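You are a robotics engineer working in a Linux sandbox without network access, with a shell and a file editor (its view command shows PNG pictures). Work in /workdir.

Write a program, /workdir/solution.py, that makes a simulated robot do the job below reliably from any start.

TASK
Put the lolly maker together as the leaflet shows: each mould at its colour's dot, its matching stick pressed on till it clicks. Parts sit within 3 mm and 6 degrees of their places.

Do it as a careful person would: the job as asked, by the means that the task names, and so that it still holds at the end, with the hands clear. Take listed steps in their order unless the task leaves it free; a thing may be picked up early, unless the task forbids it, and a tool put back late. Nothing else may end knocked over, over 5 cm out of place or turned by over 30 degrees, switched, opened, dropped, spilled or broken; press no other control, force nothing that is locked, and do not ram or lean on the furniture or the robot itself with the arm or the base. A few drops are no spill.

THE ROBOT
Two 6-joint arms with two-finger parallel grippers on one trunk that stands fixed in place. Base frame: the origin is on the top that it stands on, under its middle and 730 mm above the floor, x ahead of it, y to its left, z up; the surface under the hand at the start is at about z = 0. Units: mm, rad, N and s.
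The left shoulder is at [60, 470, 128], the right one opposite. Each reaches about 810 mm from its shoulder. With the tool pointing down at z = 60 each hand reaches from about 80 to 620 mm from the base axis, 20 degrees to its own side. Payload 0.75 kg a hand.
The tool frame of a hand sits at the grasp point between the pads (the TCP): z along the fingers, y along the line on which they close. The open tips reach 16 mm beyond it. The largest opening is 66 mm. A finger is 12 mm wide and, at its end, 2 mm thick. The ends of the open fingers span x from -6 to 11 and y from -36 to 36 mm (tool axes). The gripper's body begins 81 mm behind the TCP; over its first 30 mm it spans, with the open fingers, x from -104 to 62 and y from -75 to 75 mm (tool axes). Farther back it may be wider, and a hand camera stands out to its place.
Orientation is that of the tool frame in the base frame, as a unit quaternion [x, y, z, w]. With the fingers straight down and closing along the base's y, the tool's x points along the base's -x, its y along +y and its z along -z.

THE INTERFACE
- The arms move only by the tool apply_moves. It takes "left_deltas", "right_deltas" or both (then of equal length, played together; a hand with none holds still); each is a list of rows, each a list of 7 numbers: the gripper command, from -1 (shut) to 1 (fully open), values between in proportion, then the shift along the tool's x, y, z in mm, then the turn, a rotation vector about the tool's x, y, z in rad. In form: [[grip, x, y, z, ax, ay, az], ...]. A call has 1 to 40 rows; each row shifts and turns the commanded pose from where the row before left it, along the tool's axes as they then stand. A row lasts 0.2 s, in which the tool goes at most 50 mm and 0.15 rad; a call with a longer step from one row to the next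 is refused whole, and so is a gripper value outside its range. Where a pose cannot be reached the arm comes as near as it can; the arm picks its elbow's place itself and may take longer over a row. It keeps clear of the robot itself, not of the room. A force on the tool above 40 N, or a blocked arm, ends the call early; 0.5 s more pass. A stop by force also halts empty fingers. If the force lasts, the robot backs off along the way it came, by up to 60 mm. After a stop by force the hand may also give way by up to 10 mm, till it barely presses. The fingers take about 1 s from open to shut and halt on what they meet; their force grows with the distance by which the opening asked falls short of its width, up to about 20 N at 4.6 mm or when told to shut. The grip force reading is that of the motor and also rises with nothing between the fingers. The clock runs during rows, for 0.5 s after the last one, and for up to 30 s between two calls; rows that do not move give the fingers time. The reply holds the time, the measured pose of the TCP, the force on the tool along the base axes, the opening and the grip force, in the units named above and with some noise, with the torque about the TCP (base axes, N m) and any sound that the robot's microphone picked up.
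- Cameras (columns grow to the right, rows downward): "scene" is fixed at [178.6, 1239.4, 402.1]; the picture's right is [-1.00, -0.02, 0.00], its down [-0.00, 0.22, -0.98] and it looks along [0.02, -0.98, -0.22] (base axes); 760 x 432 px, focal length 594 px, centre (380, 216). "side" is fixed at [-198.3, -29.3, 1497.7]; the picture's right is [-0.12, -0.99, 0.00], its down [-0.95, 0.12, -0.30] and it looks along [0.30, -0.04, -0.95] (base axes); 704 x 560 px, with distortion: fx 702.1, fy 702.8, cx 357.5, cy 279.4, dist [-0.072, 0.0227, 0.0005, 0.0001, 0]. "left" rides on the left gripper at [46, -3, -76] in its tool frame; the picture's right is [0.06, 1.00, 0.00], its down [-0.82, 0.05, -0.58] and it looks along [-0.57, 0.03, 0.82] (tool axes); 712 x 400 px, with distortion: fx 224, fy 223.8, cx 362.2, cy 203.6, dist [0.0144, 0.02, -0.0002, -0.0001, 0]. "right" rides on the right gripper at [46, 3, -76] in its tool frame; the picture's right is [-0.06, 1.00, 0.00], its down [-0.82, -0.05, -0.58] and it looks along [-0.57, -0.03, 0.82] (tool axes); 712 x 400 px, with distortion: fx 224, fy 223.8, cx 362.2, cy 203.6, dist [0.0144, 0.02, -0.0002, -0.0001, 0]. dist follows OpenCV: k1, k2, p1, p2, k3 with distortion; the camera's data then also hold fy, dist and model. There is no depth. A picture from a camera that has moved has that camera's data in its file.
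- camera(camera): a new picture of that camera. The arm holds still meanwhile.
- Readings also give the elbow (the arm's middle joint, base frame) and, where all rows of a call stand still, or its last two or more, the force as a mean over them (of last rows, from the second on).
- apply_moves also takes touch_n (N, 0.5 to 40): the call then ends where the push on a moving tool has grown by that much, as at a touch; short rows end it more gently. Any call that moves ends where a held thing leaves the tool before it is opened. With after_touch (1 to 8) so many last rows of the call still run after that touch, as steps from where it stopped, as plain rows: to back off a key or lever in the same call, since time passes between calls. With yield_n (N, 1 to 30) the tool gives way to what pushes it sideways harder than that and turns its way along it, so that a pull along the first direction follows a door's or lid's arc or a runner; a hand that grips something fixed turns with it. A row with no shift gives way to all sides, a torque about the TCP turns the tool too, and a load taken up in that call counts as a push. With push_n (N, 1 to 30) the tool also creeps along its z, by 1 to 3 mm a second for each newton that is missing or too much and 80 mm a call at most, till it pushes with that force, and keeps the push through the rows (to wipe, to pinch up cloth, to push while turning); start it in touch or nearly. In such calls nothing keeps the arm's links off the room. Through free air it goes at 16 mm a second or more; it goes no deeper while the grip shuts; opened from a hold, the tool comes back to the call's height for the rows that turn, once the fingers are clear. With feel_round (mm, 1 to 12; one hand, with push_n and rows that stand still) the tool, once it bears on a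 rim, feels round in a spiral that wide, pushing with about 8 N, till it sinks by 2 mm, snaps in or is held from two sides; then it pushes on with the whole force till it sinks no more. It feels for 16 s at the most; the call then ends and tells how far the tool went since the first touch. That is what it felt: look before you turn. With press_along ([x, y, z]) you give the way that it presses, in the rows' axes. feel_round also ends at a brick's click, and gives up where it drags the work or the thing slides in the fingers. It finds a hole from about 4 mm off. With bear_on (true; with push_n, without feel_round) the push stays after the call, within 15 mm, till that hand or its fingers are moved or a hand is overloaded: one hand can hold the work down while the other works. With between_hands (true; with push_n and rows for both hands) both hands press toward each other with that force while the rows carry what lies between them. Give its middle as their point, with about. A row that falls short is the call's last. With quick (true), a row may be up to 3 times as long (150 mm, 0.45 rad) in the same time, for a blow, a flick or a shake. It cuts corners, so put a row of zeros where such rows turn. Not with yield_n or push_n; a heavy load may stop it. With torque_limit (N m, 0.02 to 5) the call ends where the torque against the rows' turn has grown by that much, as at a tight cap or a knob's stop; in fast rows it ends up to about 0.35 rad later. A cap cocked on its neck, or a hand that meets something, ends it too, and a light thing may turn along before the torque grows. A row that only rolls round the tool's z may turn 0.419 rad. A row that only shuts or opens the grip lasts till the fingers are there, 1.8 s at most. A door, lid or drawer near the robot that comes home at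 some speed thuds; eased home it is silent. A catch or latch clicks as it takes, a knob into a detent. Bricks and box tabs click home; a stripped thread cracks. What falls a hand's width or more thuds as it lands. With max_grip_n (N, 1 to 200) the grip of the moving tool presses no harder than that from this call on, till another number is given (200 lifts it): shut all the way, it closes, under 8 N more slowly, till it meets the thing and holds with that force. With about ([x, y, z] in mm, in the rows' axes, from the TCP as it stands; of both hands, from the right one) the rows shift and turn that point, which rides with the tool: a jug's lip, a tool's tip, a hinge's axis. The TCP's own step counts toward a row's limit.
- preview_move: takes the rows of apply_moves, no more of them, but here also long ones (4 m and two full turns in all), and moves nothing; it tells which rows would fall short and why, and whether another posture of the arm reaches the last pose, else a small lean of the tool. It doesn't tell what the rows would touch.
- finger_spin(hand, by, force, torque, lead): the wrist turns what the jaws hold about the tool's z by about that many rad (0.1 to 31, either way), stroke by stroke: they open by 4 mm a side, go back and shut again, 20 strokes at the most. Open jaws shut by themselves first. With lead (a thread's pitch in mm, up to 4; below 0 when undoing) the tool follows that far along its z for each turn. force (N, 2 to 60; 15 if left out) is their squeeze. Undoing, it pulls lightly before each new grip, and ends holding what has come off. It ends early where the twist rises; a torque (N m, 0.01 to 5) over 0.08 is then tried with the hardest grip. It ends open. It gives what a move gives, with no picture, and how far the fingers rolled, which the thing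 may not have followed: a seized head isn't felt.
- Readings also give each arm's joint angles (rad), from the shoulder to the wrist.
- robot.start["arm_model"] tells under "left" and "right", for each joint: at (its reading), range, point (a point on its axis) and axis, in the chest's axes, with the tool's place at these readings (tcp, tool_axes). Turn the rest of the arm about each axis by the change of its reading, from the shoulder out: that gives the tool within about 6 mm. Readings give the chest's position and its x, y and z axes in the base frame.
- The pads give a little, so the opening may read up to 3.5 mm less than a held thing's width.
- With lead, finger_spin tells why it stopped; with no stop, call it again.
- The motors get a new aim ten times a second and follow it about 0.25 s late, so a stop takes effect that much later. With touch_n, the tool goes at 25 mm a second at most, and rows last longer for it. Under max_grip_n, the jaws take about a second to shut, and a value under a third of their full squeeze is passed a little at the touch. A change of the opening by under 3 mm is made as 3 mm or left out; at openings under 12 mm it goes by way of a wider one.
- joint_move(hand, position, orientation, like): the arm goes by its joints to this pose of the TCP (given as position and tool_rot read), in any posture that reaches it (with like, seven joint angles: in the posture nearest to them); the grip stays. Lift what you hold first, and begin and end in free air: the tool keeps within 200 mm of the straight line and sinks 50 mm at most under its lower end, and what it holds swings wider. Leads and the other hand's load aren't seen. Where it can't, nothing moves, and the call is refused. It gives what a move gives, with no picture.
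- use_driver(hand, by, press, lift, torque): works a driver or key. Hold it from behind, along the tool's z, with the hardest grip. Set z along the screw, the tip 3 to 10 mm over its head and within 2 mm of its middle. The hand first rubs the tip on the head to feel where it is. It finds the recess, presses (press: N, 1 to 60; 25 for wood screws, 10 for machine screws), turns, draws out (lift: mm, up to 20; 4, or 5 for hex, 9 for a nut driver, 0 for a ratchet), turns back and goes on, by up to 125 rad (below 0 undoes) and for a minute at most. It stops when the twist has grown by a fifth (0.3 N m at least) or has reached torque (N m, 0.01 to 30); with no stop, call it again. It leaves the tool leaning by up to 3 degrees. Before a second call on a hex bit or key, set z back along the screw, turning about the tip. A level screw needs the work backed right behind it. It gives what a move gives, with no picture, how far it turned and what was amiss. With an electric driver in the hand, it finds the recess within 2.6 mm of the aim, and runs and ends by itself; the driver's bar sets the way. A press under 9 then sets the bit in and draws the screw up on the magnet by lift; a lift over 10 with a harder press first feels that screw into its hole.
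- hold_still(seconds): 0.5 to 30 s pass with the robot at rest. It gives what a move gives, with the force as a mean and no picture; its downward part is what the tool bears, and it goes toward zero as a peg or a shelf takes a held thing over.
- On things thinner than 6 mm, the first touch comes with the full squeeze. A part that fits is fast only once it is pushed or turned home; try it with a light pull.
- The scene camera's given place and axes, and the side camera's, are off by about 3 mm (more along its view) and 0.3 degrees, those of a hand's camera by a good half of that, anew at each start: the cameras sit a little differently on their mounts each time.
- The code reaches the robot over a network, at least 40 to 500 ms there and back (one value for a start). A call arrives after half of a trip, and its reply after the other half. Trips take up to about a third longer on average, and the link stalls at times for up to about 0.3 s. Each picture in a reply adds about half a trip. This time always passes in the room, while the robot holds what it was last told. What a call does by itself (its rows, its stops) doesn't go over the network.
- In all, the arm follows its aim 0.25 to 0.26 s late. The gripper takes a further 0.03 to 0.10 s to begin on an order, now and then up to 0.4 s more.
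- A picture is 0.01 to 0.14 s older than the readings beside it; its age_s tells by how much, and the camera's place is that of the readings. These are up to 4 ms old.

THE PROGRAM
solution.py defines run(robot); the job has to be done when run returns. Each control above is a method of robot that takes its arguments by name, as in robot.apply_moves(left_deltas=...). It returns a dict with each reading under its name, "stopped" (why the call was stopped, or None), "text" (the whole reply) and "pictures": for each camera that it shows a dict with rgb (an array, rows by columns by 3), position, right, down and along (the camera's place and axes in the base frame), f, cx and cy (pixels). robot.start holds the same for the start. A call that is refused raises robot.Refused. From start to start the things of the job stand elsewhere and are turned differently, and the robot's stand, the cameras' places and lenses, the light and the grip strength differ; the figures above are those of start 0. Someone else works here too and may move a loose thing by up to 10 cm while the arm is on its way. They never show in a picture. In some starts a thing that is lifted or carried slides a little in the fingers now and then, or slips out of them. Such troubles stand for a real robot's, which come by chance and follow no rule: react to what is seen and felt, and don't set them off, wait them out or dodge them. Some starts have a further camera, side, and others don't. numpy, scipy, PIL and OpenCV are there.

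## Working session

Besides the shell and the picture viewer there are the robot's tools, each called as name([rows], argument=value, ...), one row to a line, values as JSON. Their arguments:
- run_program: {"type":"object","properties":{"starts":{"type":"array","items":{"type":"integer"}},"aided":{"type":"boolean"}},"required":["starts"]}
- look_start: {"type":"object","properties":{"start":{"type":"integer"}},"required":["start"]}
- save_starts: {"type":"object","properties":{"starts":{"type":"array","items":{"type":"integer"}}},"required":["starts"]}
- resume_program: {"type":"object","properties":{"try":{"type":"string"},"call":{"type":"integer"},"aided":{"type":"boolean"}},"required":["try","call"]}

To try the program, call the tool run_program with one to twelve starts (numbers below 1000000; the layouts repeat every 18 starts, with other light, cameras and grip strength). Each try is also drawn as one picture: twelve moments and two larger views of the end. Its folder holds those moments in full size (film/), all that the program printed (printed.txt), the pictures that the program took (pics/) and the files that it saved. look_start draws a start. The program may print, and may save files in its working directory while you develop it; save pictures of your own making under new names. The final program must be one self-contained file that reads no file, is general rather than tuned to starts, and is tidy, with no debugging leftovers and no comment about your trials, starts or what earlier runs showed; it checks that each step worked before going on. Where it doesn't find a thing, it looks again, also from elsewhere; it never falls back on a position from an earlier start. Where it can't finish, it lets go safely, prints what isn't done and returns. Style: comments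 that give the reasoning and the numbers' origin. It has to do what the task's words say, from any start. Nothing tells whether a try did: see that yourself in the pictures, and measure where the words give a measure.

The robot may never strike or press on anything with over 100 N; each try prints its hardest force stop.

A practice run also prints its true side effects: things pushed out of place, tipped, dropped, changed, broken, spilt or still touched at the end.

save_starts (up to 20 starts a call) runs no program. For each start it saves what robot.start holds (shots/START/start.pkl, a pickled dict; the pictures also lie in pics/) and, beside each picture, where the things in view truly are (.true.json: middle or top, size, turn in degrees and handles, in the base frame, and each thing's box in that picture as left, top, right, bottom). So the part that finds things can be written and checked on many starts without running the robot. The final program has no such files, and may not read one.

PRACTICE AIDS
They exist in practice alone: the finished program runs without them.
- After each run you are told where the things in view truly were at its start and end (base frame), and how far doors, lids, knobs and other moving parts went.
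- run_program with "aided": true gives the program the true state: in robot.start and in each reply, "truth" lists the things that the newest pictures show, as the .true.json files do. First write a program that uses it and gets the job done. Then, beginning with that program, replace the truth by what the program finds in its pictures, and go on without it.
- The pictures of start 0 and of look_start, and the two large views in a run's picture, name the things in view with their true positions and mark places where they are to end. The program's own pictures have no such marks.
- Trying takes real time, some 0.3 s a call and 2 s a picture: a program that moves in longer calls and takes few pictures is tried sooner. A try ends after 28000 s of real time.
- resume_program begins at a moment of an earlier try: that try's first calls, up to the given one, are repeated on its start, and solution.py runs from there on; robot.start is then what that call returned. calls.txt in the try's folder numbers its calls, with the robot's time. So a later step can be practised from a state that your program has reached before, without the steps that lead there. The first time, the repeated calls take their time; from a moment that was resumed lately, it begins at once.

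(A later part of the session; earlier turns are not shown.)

```bash
cd /workdir; ls -la . src dev runs
```

```text
.:
total 48
drwxr-xr-x  9 agent agent 4096 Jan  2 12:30 .
drwxr-xr-x 22 root  root  4096 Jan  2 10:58 ..
drwxr-xr-x  2 agent agent 4096 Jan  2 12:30 dev
drwxr-xr-x  2 agent agent 4096 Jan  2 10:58 pics
drwxr-xr-x  6 agent agent 4096 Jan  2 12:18 runs
drwxr-xr-x 20 agent agent 4096 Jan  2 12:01 shots
-rw-r--r--  1 agent agent 5840 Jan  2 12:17 solution.py
drwxr-xr-x  2 agent agent 4096 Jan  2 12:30 src
drwxr-xr-x  3 agent agent 4096 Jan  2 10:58 start0
drwxr-xr-x  2 agent agent 4096 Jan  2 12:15 v

dev:
total 76
drwxr-xr-x 2 agent agent 4096 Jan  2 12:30 .
drwxr-xr-x 9 agent agent 4096 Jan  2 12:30 ..
-rw-r--r-- 1 agent agent  944 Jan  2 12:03 e1.py
-rw-r--r-- 1 agent agent 1104 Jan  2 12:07 e2.py
-rw-r--r-- 1 agent agent 2508 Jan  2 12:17 e3.py
-rw-r--r-- 1 agent agent 3332 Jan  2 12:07 explib.py
-rw-r--r-- 1 agent agent 1274 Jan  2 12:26 fing.py
-rw-r--r-- 1 agent agent 1261 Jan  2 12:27 fing2.py
-rw-r--r-- 1 agent agent 2904 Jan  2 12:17 fiterr.py
-rw-r--r-- 1 agent agent  928 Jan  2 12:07 kin.py
-rw-r--r-- 1 agent agent  272 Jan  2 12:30 lib.py
-rw-r--r-- 1 agent agent  701 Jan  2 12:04 mont.py
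-rw-r--r-- 1 agent agent 2091 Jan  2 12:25 offcal.py
-rw-r--r-- 1 agent agent 2000 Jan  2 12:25 rect.py
-rw-r--r-- 1 agent agent 2375 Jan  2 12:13 sfm.py
-rw-r--r-- 1 agent agent 4318 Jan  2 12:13 sfm2.py
-rw-r--r-- 1 agent agent 6374 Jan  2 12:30 shapefit.py

runs:
total 24
drwxr-xr-x 6 agent agent 4096 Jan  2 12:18 .
drwxr-xr-x 9 agent agent 4096 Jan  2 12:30 ..
drwxr-xr-x 4 agent agent 4096 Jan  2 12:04 002_start0
drwxr-xr-x 4 agent agent 4096 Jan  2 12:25 003_start0
drwxr-xr-x 4 agent agent 4096 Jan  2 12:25 003_start10
drwxr-xr-x 4 agent agent 4096 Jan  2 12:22 004_start0

src:
total 32
drwxr-xr-x 2 agent agent  4096 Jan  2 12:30 .
drwxr-xr-x 9 agent agent  4096 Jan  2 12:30 ..
-rw-r--r-- 1 agent agent  1718 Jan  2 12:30 10_geometry.py
-rw-r--r-- 1 agent agent  3011 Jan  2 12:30 20_shapes.py
-rw-r--r-- 1 agent agent  2737 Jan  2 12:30 25_kin.py
-rw-r--r-- 1 agent agent 10143 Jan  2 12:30 30_vision.py
```

```bash
cd /workdir; cat src/10_geometry.py src/20_shapes.py src/25_kin.py
```

```text
import itertools

import cv2
import numpy as np
from scipy.optimize import least_squares
from scipy.spatial import cKDTree
from scipy.spatial.transform import Rotation

# ------------------------------------------------------------------------------------------------
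# Geometry. A pose is a 4 x 4 matrix; lengths are in mm, angles in rad.
# ------------------------------------------------------------------------------------------------

DEG = np.pi / 180
inv = np.linalg.inv
norm = np.linalg.norm


def pose(rotation, position):
    matrix = np.eye(4)
    matrix[:3, :3], matrix[:3, 3] = rotation, position
    return matrix


def shift(x=0.0, y=0.0, z=0.0):
    return pose(np.eye(3), (x, y, z))


def turn(axis, angle):
    i, j = {"x": (1, 2), "y": (2, 0), "z": (0, 1)}[axis]
    matrix = np.eye(4)
    matrix[i, i] = matrix[j, j] = np.cos(angle)
    matrix[j, i], matrix[i, j] = np.sin(angle), -np.sin(angle)
    return matrix


def twist(six):
    """The pose of three shifts and a rotation vector."""
    return pose(cv2.Rodrigues(np.array(six[3:], float))[0], six[:3])


def nudged(start, six):
    """A pose shifted, and turned about its own origin, along the base axes."""
    return pose(twist(six)[:3, :3] @ start[:3, :3], start[:3, 3] + six[:3])


def difference(end, start):
    """The six numbers that nudge start into end."""
    rotation = Rotation.from_matrix(end[:3, :3] @ start[:3, :3].T)
    return np.r_[end[:3, 3] - start[:3, 3], rotation.as_rotvec()]


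def apply(matrix, points):
    return np.asarray(points, float) @ matrix[:3, :3].T + matrix[:3, 3]


def ramp(value, low, high):
    """0 at low, 1 at high, in proportion between."""
    return np.clip((value - low) / (high - low), 0, 1)


# ------------------------------------------------------------------------------------------------
# The parts' shapes, measured in close pictures from known camera places.
# ------------------------------------------------------------------------------------------------

def outline(z, half_x, half_y, radius=None, x=0.0, y=0.0):
    """A level rectangle with round corners; without a radius its short sides are half circles."""
    radius = min(half_x, half_y) if radius is None else radius
    angle = (np.arange(4)[:, None] + np.linspace(0, 1, 6)).ravel() * np.pi / 2
    side_x, side_y = np.repeat([1, -1, -1, 1], 6), np.repeat([1, 1, -1, -1], 6)
    return np.c_[x + side_x * (half_x - radius + 0.01) + radius * np.cos(angle),
                 y + side_y * (half_y - radius + 0.01) + radius * np.sin(angle),
                 np.full(24, z)]


def solid(*sections, x=0.0, y=0.0):
    """The outlines of a body from its bottom up, closed at both ends."""
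    sections = [(sections[0][0], 0, 0), *sections, (sections[-1][0], 0, 0)]
    return [outline(*section, x=x, y=y) for section in sections]


def tube(bottom, top, outer, inner, x=0.0):
    """The outlines of a hollow body: up its outside and down its inside."""
    sections = [(bottom, *outer), (top, *outer), (top, *inner), (bottom, *inner), (bottom, *outer)]
    return [outline(*section, x=x) for section in sections]


class Shape:
    """A mesh of four-cornered faces, stretched between the outlines of each of its bodies."""

    def __init__(self, *bodies):
        self.vertices = np.vstack([np.vstack(body) for body in bodies])
        faces, first = [], 0
        for body in bodies:
            for level, k in itertools.product(range(len(body) - 1), range(24)):
                a, b = first + 24 * level + k, first + 24 * level + (k + 1) % 24
                faces.append((a, b, b + 24, a + 24))
            first += 24 * len(body)
        self.faces = np.array(faces)
        corners = self.vertices[self.faces]
        self.centres = corners.mean(1)
        self.normals = np.cross(corners[:, 2] - corners[:, 0], corners[:, 3] - corners[:, 1])
        sides = {}
        for index, face in enumerate(faces):
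            for a, b in zip(face, face[1:] + face[:1]):
                key = frozenset((tuple(self.vertices[a]), tuple(self.vertices[b])))
                sides.setdefault(key, [a, b]).append(index)
        # Each row: an edge's two vertices, then the face to its left and the one to its right.
        self.edges = np.array([side for side in sides.values() if len(side) == 4])
        # Points all over the surface, about 3 mm apart, to measure clearances with.
        u, v = (grid.ravel()[:, None, None] for grid in np.mgrid[0:1:40j, 0:1:40j])
        dense = ((1 - u) * ((1 - v) * corners[:, 0] + v * corners[:, 1])
                 + u * ((1 - v) * corners[:, 3] + v * corners[:, 2])).reshape(-1, 3)
        cell = np.round(dense / 3) @ [1e6, 1e3, 1]
        self.points = dense[np.unique(cell, return_index=True)[1]]


# ------------------------------------------------------------------------------------------------
# An arm's kinematics and calibration.
# ------------------------------------------------------------------------------------------------

# From arm_model: the elbow's place from the shoulder, the forearm, and from the wrist to the TCP.
ELBOW, FOREARM, HAND = (59.5, 0, 300.0), 300.0, 199.7
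UPPER_ARM, CRANK = norm(ELBOW), np.arctan2(ELBOW[0], ELBOW[2])
# The hand cameras' nominal places in the tool frame: position, then rotation vector.
MOUNTS = {"left": (46.88, -2.41, -75.65, -0.4872, -0.4598, 1.4593),
          "right": (47.00, 3.57, -75.50, -0.4677, -0.4973, 1.5732)}
# How far off the calibration's numbers may be: six joint zeros, the arm's foot, the camera's mount.
SPREAD = np.r_[[1.5 * DEG] * 3, [3 * DEG] * 3, [3] * 3, [0.5 * DEG] * 3, [2] * 3, [0.25 * DEG] * 3]


def forward(q):
    """The tool's pose from the shoulder, for the joints in the order in which they are built."""
    return (turn("z", q[0]) @ turn("y", q[1]) @ shift(*ELBOW) @ turn("y", q[2]) @ shift(z=FOREARM)
            @ turn("z", q[3]) @ turn("y", q[4]) @ shift(z=HAND) @ turn("z", q[5]))


def inverse(tool):
    """The joints for a pose from the shoulder, elbow up and wrist unflipped; None beyond reach."""
    wrist = tool[:3, 3] - HAND * tool[:3, 2]
    bend = (wrist @ wrist - UPPER_ARM ** 2 - FOREARM ** 2) / (2 * UPPER_ARM * FOREARM)
    if abs(bend) > 1:
        return None
    bend = np.arccos(bend)
    lean = (np.arctan2(np.hypot(wrist[0], wrist[1]), wrist[2])
            - np.arctan2(FOREARM * np.sin(bend), UPPER_ARM + FOREARM * np.cos(bend)))
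    waist = np.arctan2(wrist[1], wrist[0])
    rest = (turn("z", waist) @ turn("y", lean + bend)).T @ tool
    return np.array([waist, lean - CRANK, bend + CRANK, np.arctan2(rest[1, 2], rest[0, 2]),
                     np.arccos(np.clip(rest[2, 2], -1, 1)), np.arctan2(rest[2, 1], -rest[2, 0])])


class Kinematics:
    """Turns joint readings into true poses and back."""

    def __init__(self, start, side):
        self.side = side
        self.shoulder = shift(*np.round(np.add(start["chest position"], start["arm_model"][side]["point"][1])))
        self.errors = np.zeros(18)

    def tool(self, q):
        return self.shoulder @ twist(self.errors[6:12]) @ forward(q + self.errors[:6])

    def mount(self):
        return twist(self.errors[12:]) @ twist(MOUNTS[self.side])

    def joints_at_camera(self, camera):
        """A picture's given pose tells the joints more finely than their rounded readings do."""
        axes = Rotation.from_matrix(camera[:3, :3]).as_matrix()
        return inverse(inv(self.shoulder) @ pose(axes, camera[:3, 3]) @ inv(twist(MOUNTS[self.side])))
```

```bash
cd /workdir; cat src/30_vision.py; cat dev/lib.py dev/explib.py
```

```text
# ------------------------------------------------------------------------------------------------
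# Seeing. A thing is measured by fitting its shape's silhouette to the edges in hand pictures.
# ------------------------------------------------------------------------------------------------

# Per colour: its hue, the half width of its hue band (degrees) and its least saturation. The wood
# (hue 31, saturation up to 0.65) is what holds orange to so high a saturation.
HUES = {"red": (0, 12, 0.38), "orange": (23, 10, 0.69), "yellow": (49, 10, 0.42),
        "green": (110, 35, 0.28), "purple": (278, 30, 0.28)}
# Corners of a finger in the tool frame, y counted from its pad; triangulated in its pictures.
FINGER = np.array([(8, 0, 16), (-2, 0, 16), (8, 1.5, 16), (-2, 1.5, 16), (-23, 5, -56),
                   (19, 6, -38), (19, 22, -38), (-23, 24, -56)], float)
KNUCKLE = np.array([(x, y, z) for y in (6, 24)
                    for x, z in ((18, -38), (27, -46), (31, -53), (26, -66), (-23, -56), (-23, -66))])


class View:
    """One picture of a hand camera, freed of distortion."""

    def __init__(self, arm, picture, opening):
        self.arm, self.opening = arm, opening
        axes = np.array([picture["right"], picture["down"], picture["along"]]).T
        self.joints = arm.joints_at_camera(pose(axes, picture["position"]))
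        # The given centre counts from the picture's corner, OpenCV from the first pixel's middle.
        self.focal = np.array([picture["f"], picture.get("fy", picture["f"])])
        self.centre = np.array([picture["cx"], picture["cy"]]) - 0.5
        matrix = np.eye(3)
        matrix[[0, 1], [0, 1]], matrix[:2, 2] = self.focal, self.centre
        height, width = picture["rgb"].shape[:2]
        self.size = np.array([width, height])
        maps = cv2.initUndistortRectifyMap(matrix, np.array(picture.get("dist", np.zeros(5))), None,
                                           matrix, (width, height), cv2.CV_32FC1)
        self.rgb = cv2.remap(picture["rgb"], *maps, cv2.INTER_CUBIC)
        self.framed = ((maps[0] > 2) & (maps[0] < width - 3) & (maps[1] > 2) & (maps[1] < height - 3))
        self.layers = {}
        self.update()

    def update(self):
        """Takes over the arm's present calibration."""
        self.tool = self.arm.tool(self.joints)
        self.camera = self.tool @ self.arm.mount()
        self.blind = (~self.framed).astype(np.uint8)
        for corners, side in itertools.product((FINGER, KNUCKLE), (1, -1)):
            self.cover(self.blind, apply(self.tool, (corners + [0, self.opening / 2, 0]) * [1, side, 1]))
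        self.blind = cv2.dilate(self.blind, np.ones((7, 7), np.uint8))

    def project(self, points):
        local = (points - self.camera[:3, 3]) @ self.camera[:3, :3]
        return local[..., :2] / np.maximum(local[..., 2:], 5) * self.focal + self.centre

    def on_level(self, pixels, z):
        """Where the rays through pixels meet the level z."""
        flat = (np.atleast_2d(pixels) - self.centre) / self.focal
        rays = np.c_[flat, np.ones(len(flat))] @ self.camera[:3, :3].T
        return self.camera[:3, 3] + rays * ((z - self.camera[2, 3]) / np.minimum(rays[:, 2:], -1e-3))

    def cover(self, mask, points):
        hull = cv2.convexHull(np.round(self.project(points).clip(-5000, 5000)).astype(np.int32))
        cv2.fillConvexPoly(mask, hull, 1)

    @staticmethod
    def read(image, pixels, outside=0):
        """An image's values at an array of pixel places."""
        flat = np.reshape(pixels, (-1, 2)).astype(np.float32)
        # OpenCV takes maps of limited side length only, so the places go in rows of 1024.
        grid = np.resize(flat, (len(flat) // 1024 + 1, 1024, 2))
        values = cv2.remap(image, grid, None, cv2.INTER_LINEAR, borderValue=(outside,) * 3)
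        values = values.reshape(-1, *image.shape[2:])[:len(flat)]
        return values.reshape(*np.shape(pixels)[:-1], *image.shape[2:])

    def sees(self, pixels):
        return self.read(self.blind, pixels, 1) == 0

    def layer(self, colour):
        """An image that is higher by about 1 on things of this colour than beside them."""
        if colour not in self.layers:
            rgb = cv2.GaussianBlur(self.rgb.astype(np.float32), (0, 0), 0.6)
            hue, saturation, value = cv2.split(cv2.cvtColor(rgb, cv2.COLOR_RGB2HSV))
            if colour in HUES:
                middle, width, least = HUES[colour]
                off = np.abs((hue - middle + 180) % 360 - 180)
                layer = (ramp(off, width + 2, width - 2) * ramp(value, 12, 24)
                         * ramp(saturation, least - 0.05, least + 0.05))
            elif colour == "wood":
                layer = (np.abs(hue - 31) < 7) & (np.abs(saturation - 0.52) < 0.17) & (value > 45)
            elif colour == "black":
                layer = -np.log(value + 10) / 0.6
            else:
                # White plastic is some 1.6 times as bright as the tray, in its weakest channel.
                layer = np.log(rgb.min(2) + 10) / 0.5
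                if colour == "thin white":
                    layer = cv2.morphologyEx(layer, cv2.MORPH_TOPHAT, np.ones((27, 27), np.uint8))
                    layer = ramp(layer, 0.3, 0.7) * ramp(saturation, 0.3, 0.2)
            self.layers[colour] = layer.astype(np.float32)
        return self.layers[colour]

    def mask(self, shape, place, scale=1):
        """Where a shape covers the picture, with scale pixels for each of the picture's."""
        eye = apply(inv(place), self.camera[:3, 3])
        front = np.einsum("ij,ij->i", shape.normals, eye - shape.centres) > 0
        pixels = (self.project(apply(place, shape.vertices)).clip(-2000, 2000) + 0.5) * scale - 0.5
        mask = np.zeros(self.size[::-1] * scale, np.uint8)
        for face in np.round(pixels * 8).astype(np.int32)[shape.faces[front]]:
            cv2.fillConvexPoly(mask, face, 1, shift=3)
        return mask, front

    def silhouette(self, shape, place):
        """Points along a shape's outline in this picture, 3 pixels apart, with outward normals."""
        mask, front = self.mask(shape, place, 2)
        edges = shape.edges[front[shape.edges[:, 2]] != front[shape.edges[:, 3]]]
        ends = apply(place, shape.vertices[np.where(front[edges[:, 2:3]], edges[:, :2], edges[:, 1::-1])])
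        pixels = self.project(ends).clip(-2000, 2000)
        along = pixels[:, 1] - pixels[:, 0]
        length = norm(along, axis=1) + 1e-9
        passed = np.cumsum(length)
        at = np.arange(1.5, length.sum(), 3.0)
        index = np.searchsorted(passed, at)
        back = ((passed[index] - at) / length[index])[:, None]
        points = ends[index, 0] * back + ends[index, 1] * (1 - back)
        normals = along[index, ::-1] / length[index, None] * [-1, 1]
        pixels = self.project(points)
        keep = self.sees(pixels)
        for out in (1.5, 3):
            keep &= self.read(mask, (pixels + out * normals) * 2 + 0.5) == 0
        return points[keep], pixels[keep], normals[keep]

    def edge_offsets(self, colour, pixels, normals, reach):
        """How far out along each normal the colour ends, and whether it does within reach."""
        steps = np.arange(-reach - 2, reach + 2.1, 0.5)
        line = pixels[:, None] + steps[:, None] * normals[:, None]
        sums = np.cumsum(self.read(self.layer(colour), line), axis=1)
        drop = np.minimum((2 * sums[:, 4:-4] - sums[:, :-8] - sums[:, 8:]) / 4, 1)
        drop[~self.sees(line[:, 4:-4])] = 0
        best = np.argmax(drop * (1 - 0.35 * np.abs(steps[4:-4]) / reach), axis=1)
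        found = drop[np.arange(len(best)), best] > 0.3
        rough = steps[4:-4][best] + 0.25
        # Blur shifts a colour's border by up to a pixel, but not the steepest change of the picture.
        near = np.arange(-2, 2.1, 0.5)
        line = pixels[:, None] + (rough[:, None] + near)[..., None] * normals[:, None]
        if "rgb" not in self.layers:
            self.layers["rgb"] = self.rgb.astype(np.float32)
        rgb = self.read(self.layers["rgb"], line)
        change = rgb[:, 2:] - rgb[:, :-2]
        slope = np.einsum("ijk,ik->ij", change, change.sum(1))
        weight = np.maximum(slope - 0.5 * slope.max(1, keepdims=True), 0) + 1e-9
        return rough + weight @ near[1:-1] / weight.sum(1), found

    def evidence(self, parts, place, reach, hidden=None):
        """Normal equations for the nudge of a pose that brings its silhouettes onto their edges.

        parts holds (shape, colour) pairs; hidden marks pixels where something else is in front.
        Also returns how many points of the silhouettes are in sight, and how many lie on an edge.
        """
        rows, offsets, in_sight = [np.zeros((0, 6))], [np.zeros(0)], 0
        for shape, colour in parts:
            points, pixels, normals = self.silhouette(shape, place)
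            if hidden is not None:
                clear = self.read(hidden, pixels) == 0
                points, pixels, normals = points[clear], pixels[clear], normals[clear]
            if len(points) == 0:
                continue
            offset, found = self.edge_offsets(colour, pixels, normals, reach)
            depth = (points - self.camera[:3, 3]) @ self.camera[:3, 2]
            slope = np.c_[normals * self.focal, -np.sum(normals * (pixels - self.centre), axis=1)]
            slope = (slope / np.maximum(depth, 5)[:, None]) @ self.camera[:3, :3].T
            rows.append(np.c_[slope, np.cross(points - place[:3, 3], slope)][found])
            offsets.append(offset[found])
            in_sight += len(points)
        rows, offsets = np.vstack(rows), np.concatenate(offsets)
        # Neighbouring edge points err alike, so each counts as if it were good to a pixel only.
        weight = 1 / (1 + (offsets / (0.25 * reach)) ** 2)
        matrix, vector = (rows.T * weight) @ rows, (rows.T * weight) @ offsets
        # No picture tells more than its own place is known: the joints read in steps of 1.5 mrad.
        limit = inv(np.eye(6) + matrix * np.repeat([0.25, 0.04 * DEG], 3) ** 2)
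        return limit @ matrix, limit @ vector, in_sight, int(np.sum(np.abs(offsets) < 1.2))

import glob,pickle,sys,os
def load(ns,upto='99'):
    for f in sorted(glob.glob('/workdir/src/*.py')):
        if os.path.basename(f)[:2]<=upto: exec(compile(open(f).read(),f,'exec'),ns)
    import numpy as np; np.set_printoptions(suppress=True,precision=2,linewidth=170)
import numpy as np, pickle, time
from scipy.spatial.transform import Rotation as Rot
DOWN=np.array([[-1,0,0],[0,1,0],[0,0,-1.]])
def Rz(a): return Rot.from_euler('z',a,degrees=True).as_matrix()
def Ry(a): return Rot.from_euler('y',a,degrees=True).as_matrix()
def Rx(a): return Rot.from_euler('x',a,degrees=True).as_matrix()
def ori(yaw=0,pitch=0,roll=0):
    # pitch>0: fingers swing forward (away from camera side)
    return Rz(yaw)@Ry(-pitch)@Rx(roll)@DOWN
LOG=[]
class Arm:
    def __init__(s,robot,h):
        s.r=robot; s.h=h; s.last=robot.start
        s.p=np.array(robot.start[h+'_position'],float); s.R=Rot.from_quat(robot.start[h+'_tool_rot']).as_matrix(); s.g=1.0
    def meas(s):
        return np.array(s.last[s.h+'_position'],float),Rot.from_quat(s.last[s.h+'_tool_rot']).as_matrix()
    def rows(s,p,R,step=30,astep=0.12):
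        p=np.array(p,float)
        rv=Rot.from_matrix(s.R.T@R).as_rotvec()
        n=int(max(1,np.ceil(np.linalg.norm(p-s.p)/step),np.ceil(np.linalg.norm(rv)/astep)))
        rows=[];Rc=s.R
        for i in range(n):
            rows.append([s.g,*(Rc.T@(p-s.p)/n),*(rv/n)]); Rc=Rc@Rot.from_rotvec(rv/n).as_matrix()
        return [[float(x) for x in r] for r in rows]
    def go(s,p,R=None,step=30,astep=0.12,still=1,**kw):
        if R is None: R=s.R
        rows=s.rows(p,R,step,astep)+[[s.g,0,0,0,0,0,0]]*still
        for i in range(0,len(rows),40):
            s.last=s.r.apply_moves(**{s.h+'_deltas':rows[i:i+40]},**kw)
        s.p=np.array(p,float); s.R=R
        mp,mR=s.meas()
        print(s.h,'t',s.last['time'],'cmd',s.p.round(1),'err',(mp-s.p).round(1),np.degrees(Rot.from_matrix(mR@R.T).as_rotvec()).round(1),'F',s.last[s.h+'_ft_force'],s.last['stopped'],list(s.last.get('pictures',{})))
        return s.last
    def grip(s,g,**kw):
        s.g=g
        s.last=s.r.apply_moves(**{s.h+'_deltas':[[g,0,0,0,0,0,0]]},**kw)
        print(s.h,'grip',g,s.last[s.h+'_opening'],s.last[s.h+'_grasp_force'],s.last['time'])
        return s.last
    def look(s,tag='',cam=None):
        r=s.r.camera(camera=cam or s.h)
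        LOG.append(dict(tag=tag,hand=s.h,cam=cam or s.h,reply=r,last=s.last,cmd=(s.p.copy(),s.R.copy())))
        return r
def save():
    pickle.dump(LOG,open('log.pkl','wb'))
SH={'left':np.array([60,470,128.]),'right':np.array([60,-470,128.])}
def ik(h,p,R):
    w=np.array(p)-199.7*R[:,2]-SH[h]
    psi=np.arctan2(w[1],w[0]); r=np.hypot(w[0],w[1]); d=np.hypot(r,w[2])
    L1,L2,b=305.84,300.,0.1958
    c=(d*d-L1*L1-L2*L2)/(2*L1*L2)
    if abs(c)>1: return None
    e=np.arccos(c); a=np.arctan2(r,w[2])-np.arctan2(L2*np.sin(e),L1+L2*np.cos(e))
    q1=a-b; q3=e+b
    M=(Rot.from_euler('ZY',[psi,q1+q3]).as_matrix()).T@R
    r4,q5,r6=Rot.from_matrix(M).as_euler('ZYZ')
    return np.array([psi,q1,q3,r4,q5,r6])
def ok(h,p,R,m=0.12):
    q=ik(h,p,R)
    if q is None: return False
    lo=np.array([-3.05,-1.8,0.45,-2.0,0.2,-3.05]);hi=np.array([3.05,1.22,3.1,2.0,2.199,3.05])
    return bool(np.all(q>lo+m)&np.all(q<hi-m))
def pathok(h,p0,R0,p1,R1):
    rv=Rot.from_matrix(R0.T@R1).as_rotvec(); qp=None
    for t in np.linspace(0,1,25):
        p=p0+(np.array(p1)-p0)*t;R=R0@Rot.from_rotvec(rv*t).as_matrix()
        if t>0 and not ok(h,p,R): return False
        q=ik(h,p,R)
        if qp is not None and np.abs(q-qp).max()>1: return False
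        qp=q
    return True
```

```bash
cd /workdir; cat dev/shapefit.py; cat dev/offcal.py; cat dev/fiterr.py; cat dev/e3.py; cat dev/mont.py
```

```text
import sys; sys.path.insert(0,'dev')
import lib,pickle; lib.load(globals(),'30')
L=pickle.load(open('runs/004_start0/log.pkl','rb')); C=pickle.load(open('runs/003_start0/cal.pkl','rb'))
arms={h:Kinematics(L[0]['reply'],h) for h in('left','right')}
for h in arms:
    arms[h].errors=C[h].copy(); arms[h].errors[15:17]+=[0.0018,0.0022]
def mk(e): return View(arms[e['hand']],e['reply']['pictures'][e['hand']],66)
V={i:mk(e) for i,e in enumerate(L) if e['tag']=='close'}
def bodies_mould(p): return [solid((0,p[0],p[0]+p[7]),(10,p[1],p[1]+p[7]),(25,p[2],p[2]+p[7]),(45,p[3],p[3]+p[7]),(65,p[4],p[4]+p[7]),(80.5,p[5],p[5]+p[7]),(82,p[6],p[6]+p[7]))]
def bodies_stick(p):
    return [solid((p[0],p[1],p[2],1.5),(-7,p[1],p[2],1.5)),solid((p[3],p[4],p[4]+8),(p[3]+2,p[5],p[5]+8),(0,p[5],p[5]+8)),solid((0,p[6],p[6]+8),(p[7],p[6],p[6]+8),(p[8],p[9],p[9]+8)),
            solid((2,p[10],p[11]),(p[12]-3,p[10],p[11]),(p[12],p[13],p[13]+p[11]-p[10]))]
def bodies_frame(p):
    return [tube(p[0],32,(p[1],p[1]+8),(p[2],p[2]+8),x=k*p[3]) for k in range(-2,3)]+[tube(p[11],p[12],(p[4],p[4]),(p[5],p[5]),x=s*p[6]) for s in(-1,1)]+[solid((p[7],p[8],p[9],0.3),(p[13],p[8],p[9],0.3),y=s*p[10]) for s in(-1,1)]
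def bodies_tube(p): return [solid((0,p[0],p[0]+p[1]),(p[2],p[0],p[0]+p[1])),solid((0,p[3],p[3]+p[1]),(p[4],p[3],p[3]+p[1]))]
def bodies_plate(p): return [solid((p[0]-.1,p[1],p[2],p[3]),(p[0],p[1],p[2],p[3]))]
def bodies_dot(p,k): return [solid((p[0]-.1,p[4],p[4]),(p[0],p[4],p[4]),x=k*p[5],y=p[6])]
def verts(b): return np.vstack([np.vstack(x) for x in b])
def run(name,fn,p0,sig,objs,show):
    # objs: list of (pose, [(colour,bodyfn)], views, posesigma)
    p=np.array(p0,float); sig=np.array(sig,float); T=[o[0].copy() for o in objs]
    vs=sorted({i for o in objs for i in o[2]}); D={i:np.zeros(6) for i in vs}; cam0={i:V[i].camera.copy() for i in vs}
    for reach in [8,8,6,6,4,4,3,3,3,2,2,2,2]:
        n=len(p)+6*len(objs)+6*len(vs); H=np.zeros((n,n));g=np.zeros(n); res=[];ims=[]
        for oi,(T0,parts,views,ps) in enumerate(objs):
          for i in views:
            v=V[i]; im=cv2.resize(v.rgb[...,::-1],None,fx=3,fy=3,interpolation=cv2.INTER_CUBIC) if reach==2 else None; allp=[]
            for col,f in parts:
                S=Shape(*f(p)) if (id(f),reach,p.tobytes()) not in cache else cache[id(f),reach,p.tobytes()]; cache[id(f),reach,p.tobytes()]=S
                X,px,nn=v.silhouette(S,T[oi])
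                if len(X)==0: continue
                off,ok=v.edge_offsets(col,px,nn,reach); allp.append(px)
                if im is not None:
                    for a,b,c,d in zip(px,nn,off,ok):
                        cv2.circle(im,tuple(np.round((a+.5)*3-.5).astype(int)),1,(255,0,0) if d else (0,0,0),-1)
                # locate points on edges to differentiate
                Xl=apply(inv(T[oi]),X); A=S.vertices[S.edges[:,0]];B=S.vertices[S.edges[:,1]];AB=B-A
                t=np.clip(np.einsum('nek,ek->ne',Xl[:,None]-A,AB)/np.sum(AB*AB,1),0,1); e=np.argmin(norm(A+t[...,None]*AB-Xl[:,None],axis=2),1); t=t[np.arange(len(e)),e][:,None]
                def pts(pp):
                    W=verts(f(pp)); return W[S.edges[e,0]]*(1-t)+W[S.edges[e,1]]*t
                Jm=np.zeros((len(X),n)); b0=v.project(apply(T[oi],pts(p)))
                for k in range(len(p)):
                    d=p.copy();d[k]+=.01; Jm[:,k]=np.sum((v.project(apply(T[oi],pts(d)))-b0)*nn,1)/.01
                for k in range(6):
                    d=np.zeros(6);d[k]=1e-4; Jm[:,len(p)+6*oi+k]=np.sum((v.project(apply(nudged(T[oi],d),Xl))-px)*nn,1)/1e-4
                    c=v.camera; v.camera=nudged(c,d); Jm[:,len(p)+6*len(objs)+6*vs.index(i)+k]=np.sum((v.project(X)-px)*nn,1)/1e-4; v.camera=c
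                w=ok/(1+(off/(.25*reach))**2)/.5**2; H+=(Jm.T*w)@Jm; g+=(Jm.T*w)@off; res.append(off[ok])
            if im is not None and i in show and allp:
                a=np.vstack(allp); lo=np.maximum((a.min(0)-6)*3,0).astype(int);hi=((a.max(0)+6)*3).astype(int); ims.append(im[lo[1]:hi[1],lo[0]:hi[0]])
        pr=np.concatenate([sig]+[o[3] for o in objs]+[np.r_[[.5]*3,[.08*DEG]*3]]*len(vs)); cur=np.concatenate([p-p0]+[difference(T[k],o[0]) for k,o in enumerate(objs)]+[difference(V[i].camera,cam0[i]) for i in vs])
        H+=np.diag(1/pr**2); g-=cur/pr**2; d=np.linalg.solve(H,g); p=p+d[:len(p)]
        for k in range(len(objs)): T[k]=nudged(T[k],d[len(p)+6*k:][:6])
        for k,i in enumerate(vs): V[i].camera=nudged(V[i].camera,d[len(p)+6*len(objs)+6*k:][:6])
    res=np.concatenate(res); print(name,'mad',np.median(np.abs(res)).round(3),len(res)); print('  p',p); print(' sd',np.sqrt(np.diag(inv(H)))[:len(p)])
    for t in T: print('   ',t[:3,3],Rotation.from_matrix(t[:3,:3]).as_euler('ZYZ',degrees=True))
    for i in vs: V[i].camera=cam0[i]
    OUT.append(ims)
cache={};OUT=[]
up=np.r_[5,5,2,.5*DEG,.5*DEG,.2]; free=np.r_[5,5,5,.2,.2,.2]
def lying(x,y,yaw): return shift(x,y,25)@turn('z',yaw*DEG)@turn('y',108*DEG)@shift(z=12)
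run('mould',None,[9,10.5,12,13,13.4,13.5,13,8],[3]*7+[1],[(shift(243,122,5)@turn('z',89*DEG),[('yellow',bodies_mould)],[23,24,25,26],up),(shift(318,241,5)@turn('z',-90*DEG),[('red',bodies_mould)],[17,18,19,22,23,16],up),(shift(302,307,5)@turn('z',-89*DEG),[('green',bodies_mould)],[17,18,23],up)],[25,26,17])
run('stick',None,[-62,2,6.5,-8,9,10,16.5,3,4.5,12,6,12,38,4],[3,1,1,2,1,1,1,1,1,3,1,1,3,2],[(lying(403,-400,-121),[('yellow',bodies_stick)],[37,38,39,40,41,42,43,44],free),(lying(212,-344,99),[('green',bodies_stick)],[47,48,49],free),(lying(203,-434,104),[('red',bodies_stick)],[47,49,45],free),(shift(360,-477,80)@turn('z',-89*DEG),[('purple',bodies_stick)],[43,42,40],up)],[37,42,47,41])
run('frame',None,[18,21.5,14.5,44,12,5.5,121,20,99,1.5,27.5,0,32,31],[4,1,1,1,1,1,1,4,1,1,1,.3,2,2],[(shift(408,254,5)@turn('z',-89*DEG),[('white',bodies_frame)],list(range(15,23)),up)],[16,22])
run('tube',None,[10,4,2,7.5,66],[2,1,1,2,3],[(shift(361,-377,5)@turn('z',-89*DEG),[('white',bodies_tube)],[38,39,40,41,43,44,45,46],np.r_[8,8,.5,.01,.01,.1])],[])
cols=list(HUES)
run('base',None,[12,137,50,12,7.5,44,-37],[3,1,1,3,1,1,2],[(shift(280,-100,0)@turn('z',-90*DEG),[('white',bodies_plate)]+[(c,(lambda p,k=k:bodies_dot(p,k-2))) for k,c in enumerate(cols)],[23,25,27,28,29,30,31,32,33,35,36],np.r_[5,5,.01,.01,.01,.1])],[28])
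from rect import stack
cv2.imwrite('v/a.png',stack([OUT[0]+OUT[1][:2],OUT[1][2:]+OUT[4],OUT[2][:1]]))
# offline calibration from SfM poses: returns function giving true camera pose from the read one
import sys; sys.path.insert(0,'dev')
from sfm import *
from explib import ik,SH
def T4(R,t):
    T=np.eye(4);T[:3,:3]=R;T[:3,3]=t;return T
def ex(v): return T4(Rot.from_rotvec(v[3:]).as_matrix(),v[:3])
def rz(a): return ex(np.array([0,0,0,0,0,a]))
def ry(a): return ex(np.array([0,0,0,0,a,0]))
def tr(*v): return T4(np.eye(3),v)
def fk(q): return rz(q[0])@ry(q[1])@tr(59.5,0,300)@ry(q[2])@tr(0,0,300)@rz(q[3])@ry(q[4])@tr(0,0,199.7)@rz(q[5])
def mounts():
    M={}
    for h in('left','right'):
        Ts=[]
        for i in range(18):
            d=pickle.load(open(f'shots/{i}/start.pkl','rb'))
            Ts.append(np.linalg.inv(T4(Rot.from_quat(d[h+'_tool_rot']).as_matrix(),d[h+'_position']))@T4(*pose(d['pictures'][h])))
        M[h]=T4(Rot.from_matrix([T[:3,:3] for T in Ts]).mean().as_matrix(),np.mean([T[:3,3] for T in Ts],0))
    return M
MOUNT=mounts()
def readq(h,p):
    T=T4(*pose(p))@np.linalg.inv(MOUNT[h]); return ik(h,T[:3,3],T[:3,:3])
def truecam(h,q,c): return tr(*SH[h])@ex(c[6:12])@fk(q+c[:6])@ex(c[12:18])@MOUNT[h]
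def calib(run,shift=np.zeros(3)):
    L=pickle.load(open(run+'/log.pkl','rb')); PP,sd,M=pickle.load(open(run+'/poses.pkl','rb'))
    E=[e for e in L[1:] if e['cam'] in('left','right')]
    Q=[readq(e['hand'],e['reply']['pictures'][e['cam']]) for e in E]
    pr=np.r_[np.full(6,.05),3,3,3,.01,.01,.01,2,2,2,.004,.004,.004]
    def f(x):
        r=[]
        for e,q,(R,t) in zip(E,Q,PP):
            T=truecam(e['hand'],q,x[:18] if e['hand']=='left' else x[18:36])
            r+=[(T[:3,3]-t*(1+x[36]))/.3,Rot.from_matrix(T[:3,:3]@R.T).as_rotvec()/.0006]
        return np.r_[np.concatenate(r),x[:18]/pr,x[18:36]/pr]
    s=least_squares(f,np.zeros(37),loss='soft_l1',x_scale=np.r_[pr,pr,.01])
    return dict(left=s.x[:18],right=s.x[18:36],scale=s.x[36])
if __name__=='__main__':
    np.set_printoptions(precision=4)
    print(MOUNT)
    for r in['runs/003_start0','runs/003_start10']:
        c=calib(r); print(c); pickle.dump(c,open(r+'/cal.pkl','wb'))
import sys; sys.path.insert(0,'dev')
from sfm import *
from kin import *
run=sys.argv[1]
L=pickle.load(open(run+'/log.pkl','rb')); PP,sd,M=pickle.load(open(run+'/poses.pkl','rb'))
E=[e for e in L[1:] if e['cam'] in('left','right')]
def grav(k,q):
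    p,R,P,A=k.fk(q,True)
    ms=[(0.8,(P[1]+P[2])/2,2),(0.3,(P[2]+P[3])/2,3),(0.4,(P[3]+P[4])/2,4),(0.12,(P[4]+P[5])/2,5),(0.75,p-R[:,2]*95-R[:,0]*float(sys.argv[2]),6)]
    tau=np.zeros(6)
    for m,c,n in ms:
        for j in range(n): tau[j]+=A[j]@np.cross(c-P[j],[0,0,-9.81*m])/1000
    return tau,P,A,p
for h in ['right','left']:
    k=Kin(L[0]['reply'],h); rows=[];ys=[];qp=None;W=[]
    for i,e in enumerate(E):
        if e['hand']!=h: continue
        r=e['last'];q=np.array(r[h+'_joint angles'])[J]
        R0,t0=pose(e['reply']['pictures'][h]); R,t=PP[i]
        tau,P,A,p=grav(k,q)
        Rt=Rot.from_quat(r[h+'_tool_rot']).as_matrix()
        Jq=np.array([np.r_[np.cross(A[j],t0-P[j]),A[j]] for j in range(6)]).T
        sg=np.sign(q-qp) if qp is not None else np.zeros(6); qp=q
        base=np.array([np.r_[a,0,0,0] for a in np.eye(3)]+[np.r_[np.cross(a,t0-P[1]),a] for a in np.eye(3)]).T
        cam=np.array([np.r_[a,0,0,0] for a in Rt.T]+[np.r_[0,0,0,a] for a in Rt.T]).T
        scale=np.r_[t0,0,0,0][:,None]
        lens=np.array([np.r_[(P[2]-P[1])/305,0,0,0],np.r_[(P[4]-P[2])/300,0,0,0]]).T
        rows.append(dict(off=Jq,comp=Jq*tau,play=Jq*np.tanh(tau/0.05),dirn=Jq*sg,base=base,cam=cam,scale=scale,lens=lens,gain=Jq*q))
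        ys.append(np.r_[t-t0,Rot.from_matrix(R@R0.T).as_rotvec()])
    ys=np.array(ys); w=np.array([1,1,1,250,250,250])
    pri=dict(off=np.full(6,.05),comp=np.full(6,.02),play=np.full(6,.02),dirn=np.full(6,.02),base=np.r_[10,10,10,.03,.03,.03],cam=np.r_[2,2,2,.004,.004,.004],scale=np.array([.02]),lens=np.array([3,3.]),gain=np.full(6,.02))
    for keys in [['off','base','cam','scale'],['off','base','cam','scale','comp'],['off','base','cam','scale','comp','play'],['off','base','cam','scale','comp','play','dirn'],['off','base','cam','scale','comp','play','dirn','lens','gain']]:
        A=np.array([np.hstack([r[kk] for kk in keys]) for r in rows]); pr=np.concatenate([pri[kk] for kk in keys])
        ww=np.ones(len(A))
        for it in range(5):
            Aw=(A*w[None,:,None]*ww[:,None,None]).reshape(-1,A.shape[2])/.3; y=(ys*w*ww[:,None]).ravel()/.3
            x=np.linalg.solve(Aw.T@Aw+np.diag(1/pr**2),Aw.T@y); res=ys-A@x
            ww=1/np.sqrt(1+(np.linalg.norm(res*w,axis=1)/2)**2)
        print(h,keys[4:],'rms',np.median(np.abs(res[:,:3]),0)*1.48,np.degrees(np.median(np.abs(res[:,3:]),0)*1.48))
        if len(keys) in(6,9):
          o=0
          for kk in keys:
            v=x[o:o+len(pri[kk])].copy();o+=len(v)
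            if kk in('base','cam'): v[3:]=np.degrees(v[3:])
            elif kk=='scale': v*=100
            elif kk!='lens': v=np.degrees(v)
            print('     ',kk,v)
def run(robot):
    R=Arm(robot,'right'); L=Arm(robot,'left')
    LOG.append(dict(tag='start',reply=robot.start))
    r=robot.preview_move(right_deltas=[[1,10,0,0,0,0,0]]); print('PREVIEW',{k:v for k,v in r.items() if k!='truth'})
    r=robot.preview_move(right_deltas=[[1,-500,0,0,0,0,0]]); print('PREVIEW',{k:v for k,v in r.items() if k!='truth'})
    def view(A,tg,yaw,pitch,dist,ang=8,roll=0):
        Rt=ori(yaw,pitch,roll); a=np.radians(ang)
        p=np.array(tg)-Rt@np.array([-np.sin(a),0,np.cos(a)])*dist-Rt@np.array([47,0,-76])
        up=np.array([0,0,70.])
        if not (ok(A.h,p,Rt) and ok(A.h,p+up,Rt)): print('skip',tg,yaw,pitch,p); return
        if not pathok(A.h,A.p+up,A.R,p+up,Rt):
            A.go(A.p+up); A.go((A.p+p+up)/2,Rot.from_matrix(ori(0 ,0)).as_matrix()); A.go(p+up,Rt)
        else:
            A.go(A.p+up); A.go(p+up,Rt)
        A.go(p,Rt,still=2); A.look('close')
    for g in [1,0.6,0.2,-0.2,-0.6,-1,1]:
        R.grip(g); L.grip(g); R.look('finger'); L.look('finger')
    L.go([330,330,230],ori())
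    # frame, moulds
    for yaw,pitch in [(0,0),(0,25),(-90,0),(-90,25),(-45,20)]: view(L,[408,254,30],yaw,pitch,175,14)
    view(L,[408,140,30],-90,20,140); view(L,[408,140,30],0,0,130);view(L,[408,140,30],-150,25,140)
    for yaw,pitch in [(0,0),(-90,0),(-150,25),(-90,20)]: view(L,[243,122,70],yaw,pitch,150)
    view(L,[280,15,40],-90,25,140); view(L,[280,15,40],-30,35,140)
    L.go(L.p+[0,0,100]); L.go([330,400,250],ori())
    for yaw,pitch in [(0,0),(0,30),(90,0),(90,25)]: view(R,[280,-100,20],yaw,pitch,180,14)
    for yaw,pitch in [(0,0),(0,40),(45,30),(-90,30)]: view(R,[280,-215,40],yaw,pitch,135)
    for yaw,pitch in [(0,0),(-90,0),(60,0),(-90,35),(-140,30),(150,30)]: view(R,[403,-400,25],yaw,pitch,165)
    for yaw,pitch in [(0,0),(0,25),(90,25),(-90,25)]: view(R,[360,-477,90],yaw,pitch,140)
    for yaw,pitch in [(0,0),(-90,25),(-45,30)]: view(R,[212,-344,25],yaw,pitch,165)
    R.go(R.p+[0,0,60]); R.go([300,-150,200],ori(40))
    # small steps
    steps=[]
    for ax in [2,0,1]:
        for sgn in [1,-1]:
            for i in range(12):
                d=np.zeros(3);d[ax]=sgn*(2 if ax==2 else 1)
                r=R.go(R.p+d,still=0); steps.append((R.p.copy(),R.R.copy(),{k:v for k,v in r.items() if k!='truth'}))
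    pickle.dump(steps,open('steps.pkl','wb'))
    r=robot.joint_move(hand='right',position=[300,-200,200],orientation=[0,1,0,0]); print(r['text'])
    r=robot.preview_move(right_deltas=[[1,0,0,0,0,0,0]]); print(r['text'])
    save()
import sys,cv2,numpy as np
# usage: mont.py out cols scale rot180 files...
out=sys.argv[1]; cols=int(sys.argv[2]); sc=float(sys.argv[3]); rot=int(sys.argv[4])
ims=[]
for f in sys.argv[5:]:
    im=cv2.imread(f)
    if rot: im=im[::-1,::-1].copy()
    im=cv2.resize(im,None,fx=sc,fy=sc,interpolation=cv2.INTER_CUBIC if sc>1 else cv2.INTER_AREA)
    cv2.putText(im,f.split('/')[-1],(5,15),0,0.5,(0,255,255),1)
    ims.append(im)
H=max(i.shape[0] for i in ims);W=max(i.shape[1] for i in ims)
ims=[np.pad(i,((0,H-i.shape[0]),(0,W-i.shape[1]),(0,0))) for i in ims]
while len(ims)%cols: ims.append(np.zeros_like(ims[0]))
cv2.imwrite(out,np.vstack([np.hstack(ims[i:i+cols]) for i in range(0,len(ims),cols)]))
```

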